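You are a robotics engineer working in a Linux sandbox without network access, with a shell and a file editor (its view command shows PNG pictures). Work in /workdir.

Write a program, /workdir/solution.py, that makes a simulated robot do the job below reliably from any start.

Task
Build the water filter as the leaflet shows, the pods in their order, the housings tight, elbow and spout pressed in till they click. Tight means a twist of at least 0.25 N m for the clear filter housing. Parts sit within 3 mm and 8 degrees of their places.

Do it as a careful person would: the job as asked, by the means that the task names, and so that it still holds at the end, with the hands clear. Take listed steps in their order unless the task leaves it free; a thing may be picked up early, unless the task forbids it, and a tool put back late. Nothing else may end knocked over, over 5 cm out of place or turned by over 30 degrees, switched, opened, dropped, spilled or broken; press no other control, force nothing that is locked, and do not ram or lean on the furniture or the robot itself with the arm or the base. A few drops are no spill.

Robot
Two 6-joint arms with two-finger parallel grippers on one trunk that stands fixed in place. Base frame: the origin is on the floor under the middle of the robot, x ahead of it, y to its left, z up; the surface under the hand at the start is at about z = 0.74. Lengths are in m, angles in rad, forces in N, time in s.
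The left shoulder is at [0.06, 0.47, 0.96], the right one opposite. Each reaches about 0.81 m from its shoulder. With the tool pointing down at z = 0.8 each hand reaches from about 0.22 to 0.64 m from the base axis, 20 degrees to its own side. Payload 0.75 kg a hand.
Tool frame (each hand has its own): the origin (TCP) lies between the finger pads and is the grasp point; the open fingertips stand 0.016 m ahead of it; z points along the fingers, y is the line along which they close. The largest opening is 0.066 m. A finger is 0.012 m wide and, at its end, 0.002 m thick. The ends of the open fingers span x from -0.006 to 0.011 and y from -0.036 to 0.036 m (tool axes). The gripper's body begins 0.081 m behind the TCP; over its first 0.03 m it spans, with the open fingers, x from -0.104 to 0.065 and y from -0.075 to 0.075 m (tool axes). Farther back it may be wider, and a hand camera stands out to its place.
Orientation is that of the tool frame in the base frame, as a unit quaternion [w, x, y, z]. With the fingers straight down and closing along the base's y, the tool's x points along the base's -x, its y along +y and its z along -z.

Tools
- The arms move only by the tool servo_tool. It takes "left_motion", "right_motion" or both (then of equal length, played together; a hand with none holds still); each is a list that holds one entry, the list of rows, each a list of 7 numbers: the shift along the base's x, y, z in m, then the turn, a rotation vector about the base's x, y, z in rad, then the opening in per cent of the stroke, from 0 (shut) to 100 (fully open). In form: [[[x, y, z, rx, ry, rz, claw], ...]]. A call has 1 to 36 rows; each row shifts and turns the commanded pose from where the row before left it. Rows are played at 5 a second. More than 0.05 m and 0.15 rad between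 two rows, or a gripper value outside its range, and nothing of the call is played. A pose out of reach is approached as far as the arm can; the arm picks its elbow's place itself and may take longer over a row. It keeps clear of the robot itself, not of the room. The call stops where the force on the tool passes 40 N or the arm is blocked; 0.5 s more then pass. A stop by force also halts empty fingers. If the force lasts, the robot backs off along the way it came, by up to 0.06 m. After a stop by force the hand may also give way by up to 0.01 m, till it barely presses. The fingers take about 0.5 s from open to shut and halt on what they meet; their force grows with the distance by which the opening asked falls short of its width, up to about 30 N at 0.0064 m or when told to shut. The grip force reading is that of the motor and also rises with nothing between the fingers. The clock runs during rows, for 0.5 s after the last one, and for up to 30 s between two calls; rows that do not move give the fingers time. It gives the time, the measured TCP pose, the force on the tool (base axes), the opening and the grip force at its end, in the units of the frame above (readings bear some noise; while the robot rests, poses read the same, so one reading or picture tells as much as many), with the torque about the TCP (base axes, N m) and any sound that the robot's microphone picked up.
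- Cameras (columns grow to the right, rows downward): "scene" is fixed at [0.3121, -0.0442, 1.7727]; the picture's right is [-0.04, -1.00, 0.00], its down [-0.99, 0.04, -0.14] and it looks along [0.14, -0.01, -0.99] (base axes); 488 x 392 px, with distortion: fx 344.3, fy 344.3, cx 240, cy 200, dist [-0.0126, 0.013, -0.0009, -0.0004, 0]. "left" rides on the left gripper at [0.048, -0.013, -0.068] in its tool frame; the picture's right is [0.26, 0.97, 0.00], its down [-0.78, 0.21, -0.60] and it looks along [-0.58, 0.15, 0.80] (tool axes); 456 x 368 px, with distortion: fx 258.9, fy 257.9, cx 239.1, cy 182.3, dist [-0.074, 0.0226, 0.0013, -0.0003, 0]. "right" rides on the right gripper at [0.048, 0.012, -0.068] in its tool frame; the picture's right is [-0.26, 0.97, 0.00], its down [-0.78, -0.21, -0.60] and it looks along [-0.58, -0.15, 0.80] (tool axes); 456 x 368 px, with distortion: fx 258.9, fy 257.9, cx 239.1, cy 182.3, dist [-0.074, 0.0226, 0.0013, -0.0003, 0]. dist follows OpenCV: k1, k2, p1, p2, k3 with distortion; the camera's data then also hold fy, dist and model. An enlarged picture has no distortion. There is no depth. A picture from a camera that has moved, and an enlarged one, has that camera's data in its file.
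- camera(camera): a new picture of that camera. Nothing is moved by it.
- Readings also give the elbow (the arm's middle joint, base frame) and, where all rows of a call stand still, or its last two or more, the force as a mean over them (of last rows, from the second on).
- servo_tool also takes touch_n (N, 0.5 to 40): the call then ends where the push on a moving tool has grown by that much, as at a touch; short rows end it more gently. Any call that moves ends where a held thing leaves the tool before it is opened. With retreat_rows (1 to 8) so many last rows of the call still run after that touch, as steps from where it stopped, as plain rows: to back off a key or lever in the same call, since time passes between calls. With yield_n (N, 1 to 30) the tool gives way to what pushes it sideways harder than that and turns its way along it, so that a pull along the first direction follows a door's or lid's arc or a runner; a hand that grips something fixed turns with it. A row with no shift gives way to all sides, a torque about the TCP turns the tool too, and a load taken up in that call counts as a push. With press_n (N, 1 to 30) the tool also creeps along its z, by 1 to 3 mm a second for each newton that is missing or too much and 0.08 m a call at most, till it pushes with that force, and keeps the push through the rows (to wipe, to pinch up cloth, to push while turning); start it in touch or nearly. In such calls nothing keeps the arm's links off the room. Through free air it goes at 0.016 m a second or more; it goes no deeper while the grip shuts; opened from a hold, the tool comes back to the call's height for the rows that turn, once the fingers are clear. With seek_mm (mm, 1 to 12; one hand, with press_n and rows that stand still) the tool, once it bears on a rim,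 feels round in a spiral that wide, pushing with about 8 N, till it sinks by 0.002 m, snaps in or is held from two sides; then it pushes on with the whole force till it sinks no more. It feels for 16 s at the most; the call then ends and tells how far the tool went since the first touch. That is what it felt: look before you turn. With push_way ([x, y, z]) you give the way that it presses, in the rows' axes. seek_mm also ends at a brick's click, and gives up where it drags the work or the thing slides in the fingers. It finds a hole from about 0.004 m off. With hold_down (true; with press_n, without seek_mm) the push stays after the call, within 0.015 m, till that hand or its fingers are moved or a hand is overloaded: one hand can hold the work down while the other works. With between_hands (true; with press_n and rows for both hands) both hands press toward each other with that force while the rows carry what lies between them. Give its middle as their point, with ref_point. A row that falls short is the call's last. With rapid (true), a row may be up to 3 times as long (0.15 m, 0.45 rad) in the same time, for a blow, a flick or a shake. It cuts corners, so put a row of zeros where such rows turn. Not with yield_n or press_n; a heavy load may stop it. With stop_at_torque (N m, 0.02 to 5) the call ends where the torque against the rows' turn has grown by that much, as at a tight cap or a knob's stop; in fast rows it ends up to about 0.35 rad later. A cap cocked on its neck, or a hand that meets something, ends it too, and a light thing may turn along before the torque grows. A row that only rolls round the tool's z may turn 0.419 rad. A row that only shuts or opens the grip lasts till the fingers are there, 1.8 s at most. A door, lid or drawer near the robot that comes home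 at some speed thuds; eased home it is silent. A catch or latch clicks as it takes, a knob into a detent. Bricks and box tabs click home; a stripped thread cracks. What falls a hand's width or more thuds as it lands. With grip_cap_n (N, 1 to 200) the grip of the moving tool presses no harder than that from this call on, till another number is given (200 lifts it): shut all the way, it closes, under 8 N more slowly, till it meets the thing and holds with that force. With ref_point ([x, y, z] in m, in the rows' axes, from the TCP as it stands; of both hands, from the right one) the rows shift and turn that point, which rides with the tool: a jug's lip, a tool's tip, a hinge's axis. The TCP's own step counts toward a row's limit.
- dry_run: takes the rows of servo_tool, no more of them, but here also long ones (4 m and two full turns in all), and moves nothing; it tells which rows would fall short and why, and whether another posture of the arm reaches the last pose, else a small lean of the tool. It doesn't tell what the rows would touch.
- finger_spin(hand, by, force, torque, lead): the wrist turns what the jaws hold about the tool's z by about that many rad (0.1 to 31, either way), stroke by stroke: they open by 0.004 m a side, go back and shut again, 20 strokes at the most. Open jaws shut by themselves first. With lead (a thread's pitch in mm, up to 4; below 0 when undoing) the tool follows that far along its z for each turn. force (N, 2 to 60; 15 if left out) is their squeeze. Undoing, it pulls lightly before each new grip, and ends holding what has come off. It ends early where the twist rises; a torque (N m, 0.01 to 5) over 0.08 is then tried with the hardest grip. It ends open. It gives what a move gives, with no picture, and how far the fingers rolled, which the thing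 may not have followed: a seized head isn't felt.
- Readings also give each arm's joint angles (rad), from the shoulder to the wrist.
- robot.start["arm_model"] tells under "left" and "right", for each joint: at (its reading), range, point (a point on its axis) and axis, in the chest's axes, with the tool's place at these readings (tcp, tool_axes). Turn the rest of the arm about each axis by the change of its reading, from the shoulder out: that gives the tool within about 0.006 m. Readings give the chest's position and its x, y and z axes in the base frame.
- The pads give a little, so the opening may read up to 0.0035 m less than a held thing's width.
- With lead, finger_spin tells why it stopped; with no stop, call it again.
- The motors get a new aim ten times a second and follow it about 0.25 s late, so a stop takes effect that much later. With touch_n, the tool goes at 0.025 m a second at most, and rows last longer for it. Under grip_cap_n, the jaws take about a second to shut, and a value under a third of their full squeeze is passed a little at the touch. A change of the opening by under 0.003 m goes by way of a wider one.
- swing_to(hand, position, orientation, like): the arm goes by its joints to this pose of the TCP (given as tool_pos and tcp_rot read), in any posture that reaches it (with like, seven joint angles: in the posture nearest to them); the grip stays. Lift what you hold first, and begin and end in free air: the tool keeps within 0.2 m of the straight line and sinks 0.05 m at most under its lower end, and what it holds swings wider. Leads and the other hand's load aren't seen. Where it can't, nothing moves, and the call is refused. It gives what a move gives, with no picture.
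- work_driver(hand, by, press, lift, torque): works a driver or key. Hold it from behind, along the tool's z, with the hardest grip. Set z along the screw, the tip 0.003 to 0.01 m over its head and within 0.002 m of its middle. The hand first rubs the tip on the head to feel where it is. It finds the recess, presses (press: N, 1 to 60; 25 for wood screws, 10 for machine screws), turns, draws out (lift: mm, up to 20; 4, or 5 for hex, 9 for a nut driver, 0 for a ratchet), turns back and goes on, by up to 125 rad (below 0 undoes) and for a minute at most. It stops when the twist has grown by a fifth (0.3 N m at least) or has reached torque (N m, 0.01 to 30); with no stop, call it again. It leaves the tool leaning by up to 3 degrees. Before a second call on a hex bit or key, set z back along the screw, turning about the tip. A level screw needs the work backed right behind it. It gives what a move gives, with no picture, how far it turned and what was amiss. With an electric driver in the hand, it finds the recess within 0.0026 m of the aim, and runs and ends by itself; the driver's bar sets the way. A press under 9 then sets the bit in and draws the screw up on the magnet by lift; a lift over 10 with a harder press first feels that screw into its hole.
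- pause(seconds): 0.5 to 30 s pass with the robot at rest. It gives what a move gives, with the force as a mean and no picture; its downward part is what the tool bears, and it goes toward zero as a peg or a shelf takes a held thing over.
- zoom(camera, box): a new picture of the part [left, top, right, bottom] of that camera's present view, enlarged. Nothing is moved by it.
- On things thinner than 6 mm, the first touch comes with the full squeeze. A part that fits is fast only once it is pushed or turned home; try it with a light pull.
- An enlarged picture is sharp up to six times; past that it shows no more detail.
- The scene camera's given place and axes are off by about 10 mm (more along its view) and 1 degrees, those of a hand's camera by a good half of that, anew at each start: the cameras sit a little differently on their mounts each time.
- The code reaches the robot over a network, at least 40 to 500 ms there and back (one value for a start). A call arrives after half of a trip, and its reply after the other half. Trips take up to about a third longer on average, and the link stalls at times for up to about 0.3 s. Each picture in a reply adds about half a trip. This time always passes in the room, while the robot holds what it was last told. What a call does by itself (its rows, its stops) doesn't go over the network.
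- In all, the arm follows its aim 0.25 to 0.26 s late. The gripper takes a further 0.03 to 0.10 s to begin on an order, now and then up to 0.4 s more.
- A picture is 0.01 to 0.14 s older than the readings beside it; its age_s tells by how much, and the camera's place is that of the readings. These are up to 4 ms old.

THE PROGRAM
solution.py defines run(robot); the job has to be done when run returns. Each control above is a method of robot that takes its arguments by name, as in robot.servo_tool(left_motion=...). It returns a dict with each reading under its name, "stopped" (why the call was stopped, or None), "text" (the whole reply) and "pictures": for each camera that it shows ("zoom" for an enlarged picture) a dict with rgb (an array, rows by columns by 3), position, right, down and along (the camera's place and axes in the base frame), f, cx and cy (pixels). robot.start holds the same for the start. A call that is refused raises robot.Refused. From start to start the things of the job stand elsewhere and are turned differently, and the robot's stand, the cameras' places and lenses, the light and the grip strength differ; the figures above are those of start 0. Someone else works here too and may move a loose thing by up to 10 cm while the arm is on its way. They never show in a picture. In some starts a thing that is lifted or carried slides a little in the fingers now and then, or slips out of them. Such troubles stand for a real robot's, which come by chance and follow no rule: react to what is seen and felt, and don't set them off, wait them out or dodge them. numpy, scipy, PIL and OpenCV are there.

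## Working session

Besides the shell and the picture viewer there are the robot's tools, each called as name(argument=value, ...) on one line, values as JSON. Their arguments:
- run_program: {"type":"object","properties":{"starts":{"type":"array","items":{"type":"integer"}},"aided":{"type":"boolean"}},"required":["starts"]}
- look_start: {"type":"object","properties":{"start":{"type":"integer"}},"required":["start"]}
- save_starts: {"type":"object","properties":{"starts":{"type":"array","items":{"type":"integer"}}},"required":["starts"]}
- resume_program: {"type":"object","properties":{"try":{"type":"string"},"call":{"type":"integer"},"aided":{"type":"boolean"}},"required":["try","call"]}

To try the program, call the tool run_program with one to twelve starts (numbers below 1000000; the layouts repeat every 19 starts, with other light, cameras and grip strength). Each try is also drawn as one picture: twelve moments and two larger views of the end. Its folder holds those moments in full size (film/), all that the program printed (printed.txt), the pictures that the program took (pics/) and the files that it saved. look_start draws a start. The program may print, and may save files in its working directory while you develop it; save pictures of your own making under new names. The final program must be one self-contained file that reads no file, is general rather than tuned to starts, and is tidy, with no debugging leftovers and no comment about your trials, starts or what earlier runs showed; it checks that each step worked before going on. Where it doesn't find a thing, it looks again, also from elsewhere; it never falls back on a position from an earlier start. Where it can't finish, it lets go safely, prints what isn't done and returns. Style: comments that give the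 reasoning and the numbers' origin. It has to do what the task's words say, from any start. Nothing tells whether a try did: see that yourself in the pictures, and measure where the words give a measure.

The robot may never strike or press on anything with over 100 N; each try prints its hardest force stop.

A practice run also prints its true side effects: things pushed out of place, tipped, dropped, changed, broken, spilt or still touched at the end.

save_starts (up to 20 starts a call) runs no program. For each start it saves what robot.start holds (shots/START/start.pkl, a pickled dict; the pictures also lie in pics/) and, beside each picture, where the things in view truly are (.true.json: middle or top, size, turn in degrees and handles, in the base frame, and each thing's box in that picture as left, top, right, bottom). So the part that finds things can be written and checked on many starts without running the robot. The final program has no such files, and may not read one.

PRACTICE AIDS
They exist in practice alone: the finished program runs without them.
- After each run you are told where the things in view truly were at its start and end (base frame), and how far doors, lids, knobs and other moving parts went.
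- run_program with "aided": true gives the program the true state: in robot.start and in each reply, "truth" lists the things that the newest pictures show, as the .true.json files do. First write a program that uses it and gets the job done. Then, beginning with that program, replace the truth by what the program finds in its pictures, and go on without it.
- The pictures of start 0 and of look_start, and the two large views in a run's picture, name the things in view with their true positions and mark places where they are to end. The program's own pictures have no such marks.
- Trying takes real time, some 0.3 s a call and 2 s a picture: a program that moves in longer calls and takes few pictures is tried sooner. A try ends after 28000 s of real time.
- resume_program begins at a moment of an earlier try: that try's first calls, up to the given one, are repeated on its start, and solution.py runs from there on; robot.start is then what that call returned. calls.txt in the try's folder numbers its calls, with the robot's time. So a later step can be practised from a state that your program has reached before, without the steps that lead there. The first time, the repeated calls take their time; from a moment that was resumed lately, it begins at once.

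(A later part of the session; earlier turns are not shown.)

```bash
cd /workdir; cat parts/50_world.py parts/60_planning.py
```

```text
# ---------------------------------------------------------------- what is where

class Part(Thing):
    def __init__(self, kind, T, holder=None):
        super().__init__(kind, T)
        self.holder = holder    # the rack, bar or plate that it sits in, if any
        self.done = False

    @property
    def anchor(self):
        return apply(self.T, self.shape.anchor)

    @property
    def tilt(self):
        return angle_between(self.T[:3, 2], Z)


def sweep(shape, view, families, keep=12):
    """The best few poses of each family (one orientation, many places) with their scores, best first."""
    found = []
    for poses in families:
        outline = Outline(Thing(shape, pose(poses[0, :3, :3], poses[:, :3, 3].mean(0))), view, most=70)
        scores = outline.coarse(inv(view.T) @ poses, 4) / (len(outline.edges) + 6)
        good = np.flatnonzero(scores >= 0.5 * scores.max())
        found += [(scores[k], poses[k].copy()) for k in good[peaks(scores[good], poses[good, :2, 3], 0.024, keep)]]
    return sorted(found, key=lambda pair: -pair[0])


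class World:
    """All that is on the table, as last seen."""

    def __init__(self, robot, arms):
        self.arms, self.camera = arms, Camera(robot, "scene")
        self.eyes = {arm: Camera(robot, arm.side, arm) for arm in arms}
        self.fixtures, self.parts, self.missing = [], [], []
        self.seen = {}          # how well each thing first showed from above
        self.doubted = []       # parts that a hand came for in vain
        self.plate = self.board = self.last_view = None

    def things(self, *but):
        return [thing for thing in self.fixtures + self.parts if thing not in but]

    def blockers(self, camera):
        """What of the robot may be in a camera's way: of its own arm, only the fingers."""
        return [body for arm in self.arms for body in arm.bodies()[:2 if arm is camera.arm else None]]

    def view(self, camera, points=None, tiles=1):
        pictures = [camera.snap()] if points is None else camera.enlarge(points, tiles)
        return View(pictures, camera.pose(), camera.white, self.blockers(camera))

    def area(self, spacing):
        """Spots all over the board and the strip of table round it."""
        return apply(self.board.T, grid(np.arange(-0.216, 0.34, spacing), np.arange(-0.396, 0.4, spacing), [0]))

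    def locate(self, shape, view, spots, swing):
        """Finds a level thing that faces the robot to within 0.4 rad."""
        families = (shift(spots) @ turn(Z, yaw) for yaw in np.arange(-0.4, 0.41, swing))
        tried = [Thing(shape, T) for _, T in sweep(shape, view, families, 4)]
        tried = [thing for thing in tried if all(norm(thing.T[:3, 3] - other.T[:3, 3]) > 0.03
                                                 for other in self.fixtures if other.shape in (RACK, BAR))][:8]
        shares = [fit([flat(thing, 4 * MM, swing / 2)], [thing], [view])[0] for thing in tried]
        if max(shares, default=0) < 0.3:
            raise Setback(f"the {shape.name} is not to be seen")
        return tried[int(np.argmax(shares))]

    def take_stock(self):
        """The first look: the plate fixes the frame, and all else is found round it."""
        reach = grid(np.arange(0.25, 0.8, 0.008), np.arange(-0.45, 0.45, 0.008), [PLATE_TOP])
        view = self.view(self.camera)
        plate = self.plate = self.locate(PLATE, view, reach, 0.05)
        board = self.board = self.locate(BOARD, view, reach + (BOARD_TOP - PLATE_TOP) * Z, 0.03)
        view = self.view(self.camera, self.area(0.03), 2)
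        # The camera is not quite where it says; the level plate and board, of known size, tell where.
        fit([Freedom(view, 0.012, 0.018), flat(plate, 3 * MM, 0.01), flat(board, 3 * MM, 0.01)],
            [plate, board], [view], roam=False)
        self.camera.mount, self.camera.white = view.T, whitest(view.pictures)
        behind = apply(plate.T, grid(np.arange(0.07, 0.35, 0.005), np.arange(-0.2, 0.2, 0.005), [-0.04]))
        leaflet = self.locate(Shape(LEAFLET.name, LEAFLET.solids + PRINT, 0.05), view, behind, 0.025)
        self.fixtures = [plate, board, Thing(LEAFLET, leaflet.T), Thing(TRUNK, np.eye(4)),
                         *(Thing(shape, board.T) for shape in (TABLE, WALL, CLUTTER))]
        self.parts = []
        for shape, contents in HOLDERS:
            solids = shape.solids + [solid.moved(T) for kind, T in contents for solid in kind.solids]
            holder = Thing(shape, self.locate(Shape(shape.name, solids), view, self.area(0.006), 0.1).T)
            self.fixtures.append(holder)
            self.parts += [Part(kind, holder.T @ T, holder) for kind, T in contents]
        self.missing = [*PODS, *[CAP] * 3, *CARTRIDGES[::-1], *[HOUSING] * 3]

    def landmarks(self):
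        return [thing for thing in self.things() if thing.shape in (PLATE, BOARD, RING, RACK, BAR)]

    def assembly(self, *but):
        """The plate with what has been built on it, as one landmark; and all other things."""
        built = [part for part in self.parts if part.done and part not in but]
        solids = [solid.moved(inv(self.plate.T) @ part.T) for part in built for solid in part.shape.solids if solid.opaque]
        return Thing(Shape(PLATE.name, PLATE.solids + solids, 0.05), self.plate.T), self.things(self.plate, *built)

    @staticmethod
    def register(view, base, others):
        """Corrects a distant camera's place by the plate; gives that camera's freedom."""
        freedom = Freedom(view, 3.5 * MM, (0.005, 0.005, 0.02), shift(base.T[:3, 3]))
        if fit([freedom], [base], [view], others)[0] < 0.3:     # too little of it is in sight
            freedom.use(np.zeros(6))
        return freedom

    def inspect(self, part, freedom=None):
        """Measures a part on the plate with all three cameras, the hands parked; tells whether it is there."""
        base, others = self.assembly(part)
        points = around(apply(part.T, part.shape.box))
        views = [self.view(camera, points) for camera in (self.camera, *self.eyes.values())]
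        for view in views:
            self.register(view, base, [part, *others])
        if freedom:
            return fit([freedom], [part], views, [base, *others])[0] > 0.4
        size = norm(part.shape.high - part.shape.middle)
        guesses = [(0, Freedom(part, (side, side, up), 2 * side / size, shift(part.anchor)))
                   for side, up in ((2 * MM, 3 * MM), (5 * MM, 15 * MM))]
        return best_fit(part, views, [base, *others], guesses) > 0.4

    def carry_along(self, holder, before, but=()):
        """Moves the parts in a holder as the holder has moved."""
        for part in self.parts:
            if part.holder is holder and part not in but:
                part.T = holder.T @ inv(before) @ part.T

    def survey(self, side_views=()):
        """Checks from above that all is still where it was, and searches for what is not."""
        view = self.view(self.camera, self.area(0.03), 2)
        for thing in self.things():
            if thing.shape in (PLATE, RACK, BAR):
                before = thing.T
                if thing is self.plate:     # a hand's camera leaves it with that arm's small errors
                    thing.T = swivel(shift((PLATE_TOP - before[2, 3]) * Z) @ before, before[:3, 3], arc(before[:3, 2], Z))
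                if not self.still_there(thing, view, flat(thing, 2 * MM, 0.015)):
                    fit([flat(thing, 0.04, 0.15)], [thing], [view], self.things())
                self.carry_along(thing, before)
        for part in [part for part in self.parts if part.holder is not self.plate]:
            if not self.still_there(part, view, flat(part, 2 * MM, 0.06)):
                self.lose(part)
        if self.missing:
            views = [view] + [self.view(eye, self.area(0.03), 2) for eye in self.eyes.values()] + list(side_views)
            for side_view in views[1:]:
                fit([Freedom(side_view, 2 * MM, 0.005)], self.landmarks(), [side_view], self.things())
            self.find_missing(views)
        if not self.missing:
            self.last_view = view

    def find_missing(self, views):
        # What has fallen or been moved shows as new edges, so those are searched first. The plain
        # cases, which may be what hides the others, are taken at once; the doubtful ones at the end.
        found = []
        for hints in [views[0].news(self.last_view) if self.last_view else views[0], *views]:
            for kind in dict.fromkeys(self.missing):
                found += self.search(kind, views, hints)
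        self.accept(found, 0.43)

    def still_there(self, thing, view, freedom):
        share = fit([freedom], [thing], [view], self.things())[0]
        return share > 0.7 * self.seen.setdefault(thing, share)

    def add(self, part):
        self.missing.remove(part.shape)
        self.parts.append(part)

    def lose(self, part):
        self.parts.remove(part)
        self.missing.append(part.shape)

    def ground(self, spots):
        """The height of the fixtures at each spot."""
        levels = np.arange(TABLE_TOP, PLATE_TOP + 0.02, 2 * MM)
        points = (spots[:, None] * (1 - Z) + (levels[:, None] - MM) * Z).reshape(-1, 3)
        solid = (gaps(points, self.fixtures) < 0).reshape(len(spots), -1)
        return np.where(solid, levels, TABLE_TOP).max(1)

    def search(self, kind, views, hints):
        """Looks everywhere for the missing parts of a kind: standing, lying or propped on something."""
        spots, tried, found = self.area(0.006), [], []
        spots[:, 2] = self.ground(spots)
        yaws = np.linspace(0, 2 * np.pi, 24 if kind.length > 0.04 else 8, endpoint=False)
        # The plate's many edges would crowd out all else, so the spots on top of things have a turn of their own.
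        for high, tilt in product((False, True), dict.fromkeys((*kind.rests, 0, 30 * DEG, 52 * DEG))):
            if kind not in self.missing:
                break
            free = spots[((spots[:, 2] > BOARD_TOP + 0.012) == high) & (gaps(spots + 0.012 * Z, self.things()) > 3 * MM)]
            turns = turn(Z, yaws if abs(np.sin(tilt)) > 0.01 or kind.pointed else [0]) @ turn(X, tilt)
            ranked = sweep(kind, hints, (shift(free) @ resting(kind, R) for R in turns), 6)
            most = len(tried) + 2 + (0 if high else 3 * self.missing.count(kind))
            for score, T in ranked:
                part = Part(kind, T)
                if score < max(0.3, 0.6 * ranked[0][0]) or len(tried) == most:
                    break
                alike = [other.T[:3, 2] @ T[:3, 2] for other in tried if norm(part.middle - other.middle) < 0.02]
                if max(alike, default=0) < 0.9 and self.sunk(part) < 9 * MM:
                    tried.append(Part(kind, T))
                    found.append((self.weigh(part, views), part))
            self.accept(found, 0.66)
        self.accept(found, 0.55)
        return found

    def accept(self, found, enough):
        for share, part in sorted(found, key=lambda pair: -pair[0]):
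            share -= 0.08 * sum(norm(part.middle - other.middle) < 0.01 for other in self.doubted)
            apart = all(norm(part.middle - other.middle) > 0.02 for other in self.parts)
            # A boss looks like a housing's collar.
            boss = part.shape is HOUSING and norm(apply(self.plate.T, MM * np.outer(STATIONS, Y)) - part.anchor).min() < 0.02
            if part.shape in self.missing and share > enough and apart and not boss and self.sunk(part) < 5 * MM:
                if part.shape.two_ended and part.T[:3, 2] @ (Z + 0.2 * X) < 0:
                    part.T = swivel(part.T, part.middle, np.pi * part.T[:3, 0])
                self.add(part)

    def sunk(self, part):
        """How deep the part would stick in other things."""
        return -gaps(apply(part.T, part.shape.surface), self.things(part)).min()

    def weigh(self, part, views):
        """Refines a guess at a loose part and tells how credible it is."""
        things = self.things()
        if fit([Freedom(part, (3 * MM, 3 * MM, MM), 0.15, shift(part.anchor))], [part], views[:1], things)[0] < 0.3:
            return 0
        share = fit([Freedom(part, (2 * MM, 2 * MM, 6 * MM), 0.15, shift(part.anchor))], [part], views, things)[0]
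        outcomes = [(share - 0.2 * (not self.propped(part)), part.T)]
        ups = turn(X, part.shape.rests)[:, 2, :3]
        if not part.shape.pointed:
            ups = ups @ turn(Z, np.arctan2(part.T[2, 0], part.T[2, 1]))[:3, :3]
        tip = min((arc(part.T[:3, :3] @ up, Z) for up in ups), key=norm)
        if norm(tip) < 0.3:     # it may well lie flat
            part.T = swivel(part.T, part.anchor, tip)
            part.T = shift((self.ground(part.middle[None])[0] - apply(part.T, part.shape.surface)[:, 2].min()) * Z) @ part.T
            outcomes.append((fit([flat(part, 2 * MM, 0.05)], [part], views, things)[0] + 0.05, part.T))
        share, part.T = max(outcomes, key=lambda pair: pair[0])
        return share

    def propped(self, part):
        """Whether it touches something well above its lowest point."""
        surface = apply(part.T, part.shape.surface)
        return gaps(surface[surface[:, 2] > surface[:, 2].min() + 7 * MM], self.things(part)).min(initial=1) < 4 * MM


def around(points):
    """Points that span the given ones with a margin, and the plate below them."""
    below = np.mean(points, 0) * (1 - Z) + PLATE_TOP * Z
    cube = grid(*[(-1, 1)] * 3)
    return np.vstack([below + 0.04 * cube, *(point + 0.015 * cube for point in points)])


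def resting(kind, R):
    """The pose with orientation R whose middle is over the origin and whose lowest point is level with it."""
    return shift(-apply(R, kind.middle) * (1 - Z) - apply(R, kind.surface)[:, 2].min() * Z) @ R
# ---------------------------------------------------------------- planning
# Plans keep clear of the joints' ends, of a straight elbow and of a straight wrist.
EASY_LOW = np.array([-2.0, -1.2, 0.45, -2.85, 0.17, -2.85])
EASY_HIGH = np.array([2.0, 1.212, 2.8, 2.85, 2.08, 2.85])
PAD = 3 * MM * X     # the fingertips' middle is this far off the tool's axis
PADS = PAD + 10 * MM * Z


class Grasps:
    """Ways to hold a part, as tool poses in its frame. Runs of `alike` differ only by a turn about its axis.

    A grasp never turns out quite as planned, so one that has been made may use up the plan's reserves.
    """

    def __init__(self, kind, poses, widths, costs, made=False):
        self.poses, self.widths, self.costs = poses, widths, costs
        self.leeway = (6 if made else 0.3) * MM     # how much sooner than the part the fingertips may touch down
        self.flattest = (82 if made else 70.5) * DEG
        self.low, self.high = np.array([EASY_LOW, EASY_HIGH]) + 0.6 * made * np.array(
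            [JOINT_LOW - EASY_LOW, JOINT_HIGH - EASY_HIGH])
        self.alike = 1 if kind.pointed else 36
        self.openings = np.minimum(widths + 0.018, STROKE)
        # How far back the hand must be for its fingertips to clear the part by 2 cm.
        x, _, z = np.moveaxis(apply(inv(poses), kind.surface[::3]), -1, 0)
        self.backs = np.maximum(0.036 - np.where(np.abs(x) < 0.025, z, 0).min(1), 0.04)


def crowding(distance, margin):
    """What it costs to come that near to something: little beyond the margin, ever more within it."""
    room = np.maximum(distance, -MM) - margin
    return np.where(distance > 0, 2.5 * np.exp(-room / (4 * MM)) + (np.minimum(room, 0) / (1.2 * MM)) ** 2, np.inf)


@cache
def all_grasps(kind):
    poses, widths, costs = [], [], []
    for grip in kind.grips:
        for pitch in grip.pitches:
            ring = (shift(MM * (grip.height * Z + grip.aside * X)) @ leaning(np.array(grip.bearings) * DEG, pitch * DEG)
                    @ shift(-PAD - MM * (grip.edgeward * X + grip.ahead * Z)))
            for run in np.split(ring, len(ring) if kind.pointed else 1):
                fingers, palm = (gaps(apply(run[0], points), [Thing(kind, np.eye(4))], 0.03).min()
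                                 for points in (finger_points((grip.width + 2) * MM)[0], PALMS[0].surface))
                if fingers > 0 and palm > 4 * MM:
                    poses += list(run)
                    widths += [grip.width * MM] * len(run)
                    costs += [grip.cost + crowding(palm, 6 * MM)] * len(run)
    return Grasps(kind, np.array(poses), np.array(widths), np.array(costs))


def present_grasps(kind, hold, width):
    """The one grasp that a hand has, with all the turns about the part's axis that change nothing."""
    turns = turn(Z, np.arange(1 if kind.pointed else 36) * 10 * DEG)
    return Grasps(kind, turns @ inv(hold), np.full(len(turns), width), np.zeros(len(turns)), made=True)


def finger_points(openings):
    return np.concatenate([finger.surface + side * np.reshape(openings, (-1, 1, 1)) / 2 * Y
                           for finger, side in zip(FINGERS, (1, -1))], 1)


def arm_points(arm, q, openings):
    """For each posture, points on the fingers, the palm and the underside of the forearm."""
    elbow, wrist, tool = arm.links(q + arm.joint_error)
    forearm = np.linspace(wrist, elbow, 12, axis=1)[:, :8, None] + 0.035 * unit(spokes(1, 1)[::2] - Z)
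    return arm.base_error + np.concatenate(
        [apply(tool, finger_points(openings)), apply(tool, arm.palm.surface), forearm.reshape(len(q), -1, 3)], 1)


def drawn_back(tool, distance):
    """The tool moved back along its fingers; a flat hand also rises, clear of the table and of a straight wrist."""
    pitch = np.arctan2(-tool[..., 2, 0], -tool[..., 2, 2])
    return tool @ turn(Y, 0.4 * (pitch - np.clip(pitch, -35 * DEG, 35 * DEG))) @ shift(-np.multiply.outer(distance, Z))


def headroom(part, obstacles):
    """How far the part has to be lifted to come free."""
    surface = apply(part.T, part.shape.surface)
    return next((lift for lift in np.arange(0.025, 0.14, 0.005)
                 if gaps(surface + lift * Z, obstacles, 0.02).min() > 0.015), 0.04)


class Site:
    """A pose at which a hand is to take up or set down a part, with the cost of each grasp there.

    The open hand comes and goes along its fingers; the loaded one straight up or down, by rise.
    """

    def __init__(self, hand, part, grasps, obstacles, extra=0.0, rise=None):
        self.hand, self.part, self.grasps, self.obstacles = hand, part, grasps, obstacles
        self.rise = headroom(part, obstacles) if rise is None else rise
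        self.cost, self.checked = np.full(len(grasps.poses), np.inf, np.float32), np.zeros(len(grasps.poses), bool)
        index = np.flatnonzero(grasps.poses[:, :3, 2] @ part.T[2, :3] < -np.cos(grasps.flattest))
        for stops in (1, 3):
            tools = self.stops(index)[:stops]
            q = hand.arm.joints(tools)
            easy = np.all((q > grasps.low) & (q < grasps.high) & (np.abs(q - q[0]) < 1), (0, 2))
            index, q, tool = index[easy], q[:, easy], tools[0, easy]
        self.cost[index] = (
            extra + grasps.costs[index]
            + ((np.arccos(np.minimum(-tool[:, 2, 2], 1)) - 28 * DEG) / (28 * DEG)) ** 2
            + 3 * np.clip(tool[:, 2, 0] + 0.3, 0, 1)     # the camera sees best from below the fingers
            + 2 * np.abs(tool[:, 2, 1])                  # fingers side by side disturb a part least
            # The arm follows its orders badly when stretched out or with a straight wrist.
            + 40 * np.clip(1 - q[..., 2].min(0), 0, 1) ** 3 + 40 * np.clip(0.6 - q[..., 4].min(0), 0, 1) ** 3
            + 600 * np.clip(q[0, :, 1] - 1.12, 0, 1) ** 2 + 0.15 * (q[0, :, 3] ** 2 + q[0, :, 5] ** 2)
            # What has gone wrong is better tried from another side.
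            + sum(3 * np.exp(-np.sum(((tool - T)[:, :3] / (0.6, 0.6, 0.6, 0.03)) ** 2, (1, 2))) for T in hand.mishaps))

    def stops(self, index):
        """The tool's poses: at the part, drawn back, and lifted."""
        at = self.part.T @ self.grasps.poses[index]
        return np.stack([at, drawn_back(at, self.grasps.backs[index]), shift(self.rise * Z) @ at])

    def check(self, index):
        """Adds to these grasps' costs for each thing that the arm comes near."""
        arm, (at, back, lifted) = self.hand.arm, self.stops(index)
        q = arm.joints(np.concatenate([at, (at + back) / 2, back, (at + lifted) / 2, lifted]))
        points = arm_points(arm, q, np.tile(self.grasps.openings[index], 5)).reshape(5, len(index), -1, 3)
        points = np.concatenate([points, points[2::2] + 0.025 * Z, points[2:3] + 0.05 * Z])    # and on, upward
        # The fingertips may all but touch; the farther back, the more room is asked.
        margin = np.minimum(0.06 * (0.016 - apply(inv(at[0]), points[0, 0])[:, 2]), 6 * MM)
        leeway = np.where(margin < 1.5 * MM, self.grasps.leeway, 0)
        for _, near, distance in nearby(points.reshape(-1, 3), self.obstacles, 0.018):
            cost, (_, grasp, point) = np.zeros(len(index)), np.unravel_index(near, points.shape[:3])
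            np.maximum.at(cost, grasp, crowding(distance + leeway[point], margin[point]))
            self.cost[index] += cost
        self.checked[index] = True


Move = namedtuple("Move", "cost sites choices")
NO_MOVE = Move(np.inf, (), ())


def best_move(sites, limit=np.inf, rigid=False):
    """The cheapest grasp that serves at all the sites; unless rigid, a round part may end turned any way.

    Looking for collisions is the dear part, so it is done only for the grasps that are in the lead.
    """
    alike = 1 if rigid else sites[0].grasps.alike
    while True:
        tables = [site.cost.reshape(-1, alike) for site in sites]
        total = sum(table.min(1) for table in tables)
        row = total.argmin()
        if total[row] >= limit:
            return NO_MOVE
        choices = [row * alike + table[row].argmin() for table in tables]
        if all(site.checked[k] for site, k in zip(sites, choices)):
            return Move(total[row], sites, choices)
        for site, table, k in zip(sites, tables, choices):
            if not site.checked[k]:
                open_ = np.flatnonzero(~site.checked & np.isfinite(site.cost + np.repeat(total, alike)))
                promise = site.cost[open_] + total[open_ // alike] - table.min(1)[open_ // alike]
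                site.check(open_[np.argsort(promise)[:24]])


def best_site(sites):
    """The best of several ways to set down what a hand holds."""
    best = NO_MOVE
    for site in sorted(sites, key=lambda site: site.cost.min()):
        best = min(best, best_move([site], best.cost), key=lambda move: move.cost)
    return best


def best_chain(layers):
    """The first of the cheapest moves that take a part to one place of each layer in turn, with the cost of all.

    A place is a pair of sites, one for each hand.
    """
    alike = layers[0][0][0].grasps.alike
    while all(layers):
        tables = [np.array([[site.cost for site in place] for place in layer]).reshape(len(layer), 2, -1, alike).min(3)
                  for layer in layers]
        arriving = [tables[-1]]     # by place, hand and grasp: the cost of setting it down there and of all that follows
        for table in tables[-2::-1]:
            onward = (table + arriving[0].min(0)).min((1, 2))
            arriving.insert(0, table + onward[:, None, None])
        if onward.min() == np.inf:
            break
        here, moves = onward.argmin(), []
        for k in range(len(layers) - 1):
            there, hand, _ = np.unravel_index((tables[k][here] + arriving[k + 1]).argmin(), tables[k + 1].shape)
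            moves.append(best_move([layers[k][here][hand], layers[k + 1][there][hand]]))
            here = there
        cost = sum(move.cost for move in moves)
        if cost < onward.min() + 1.5 * len(moves) - 1:
            return moves[0]._replace(cost=cost)
    return NO_MOVE


def raised(arm, q, height):
    """The posture with the tool lifted to that height, and drawn in as far as the arm's reach demands."""
    T = arm.tool(q)
    T[2, 3] = max(T[2, 3], height)
    for posture in arm.joints(shift(np.outer(np.arange(0, 0.12, 0.01), unit((arm.shoulder - T[:3, 3]) * (1 - Z)))) @ T):
        if np.all((posture > EASY_LOW - 0.1) & (posture < EASY_HIGH + 0.06) & (np.abs(posture - q) < 1.5)):
            return posture
    return q - (T[2, 3] - arm.tool(q)[2, 3]) / norm(T[:2, 3] - arm.shoulder[:2]) * np.eye(6)[1]


def route(arm, q, obstacles, load):
    """Stops on a way to q that clears the obstacles: up, across and down, no higher than need be."""
    ways, ends = [], arm.tool(np.array([arm.goal, q]))[:, :3, 3]
    for height in (0, 0.86, 0.9, 0.94, 0.98, 1.02, 1.07):
        stops = [raised(arm, arm.goal, height), raised(arm, q, height), q]
        stops = [stop for stop, other in zip(stops, (arm.goal, q)) if norm(stop - other) > 0.02] + [q]
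        path = np.vstack([np.linspace(a, b, int(norm(b - a) / 0.045) + 2) for a, b in zip([arm.goal, *stops], stops)])
        tools = arm.tool(path)
        points = np.concatenate([arm_points(arm, path, max(arm.opening, arm.width)), apply(tools, load)], 1)
        room = gaps(points.reshape(-1, 3), obstacles, 0.025).reshape(len(path), -1).min(1)
        # On the way 25 mm are wanted; near its ends, no more than can be had there.
        wanted = np.minimum((room[[0, -1], None] + 0.25 * norm(tools[:, :3, 3] - ends[:, None])).min(0), 0.025)
        ways.append((np.max(wanted - room), room.min() - min(room[0], room[-1], 3 * MM), stops))
        if ways[-1][0] < 4 * MM:
            break
    _, worst, stops = min(ways, key=lambda way: way[0])
    if worst < -2 * MM:
        raise Setback("no free way")
    return stops
```

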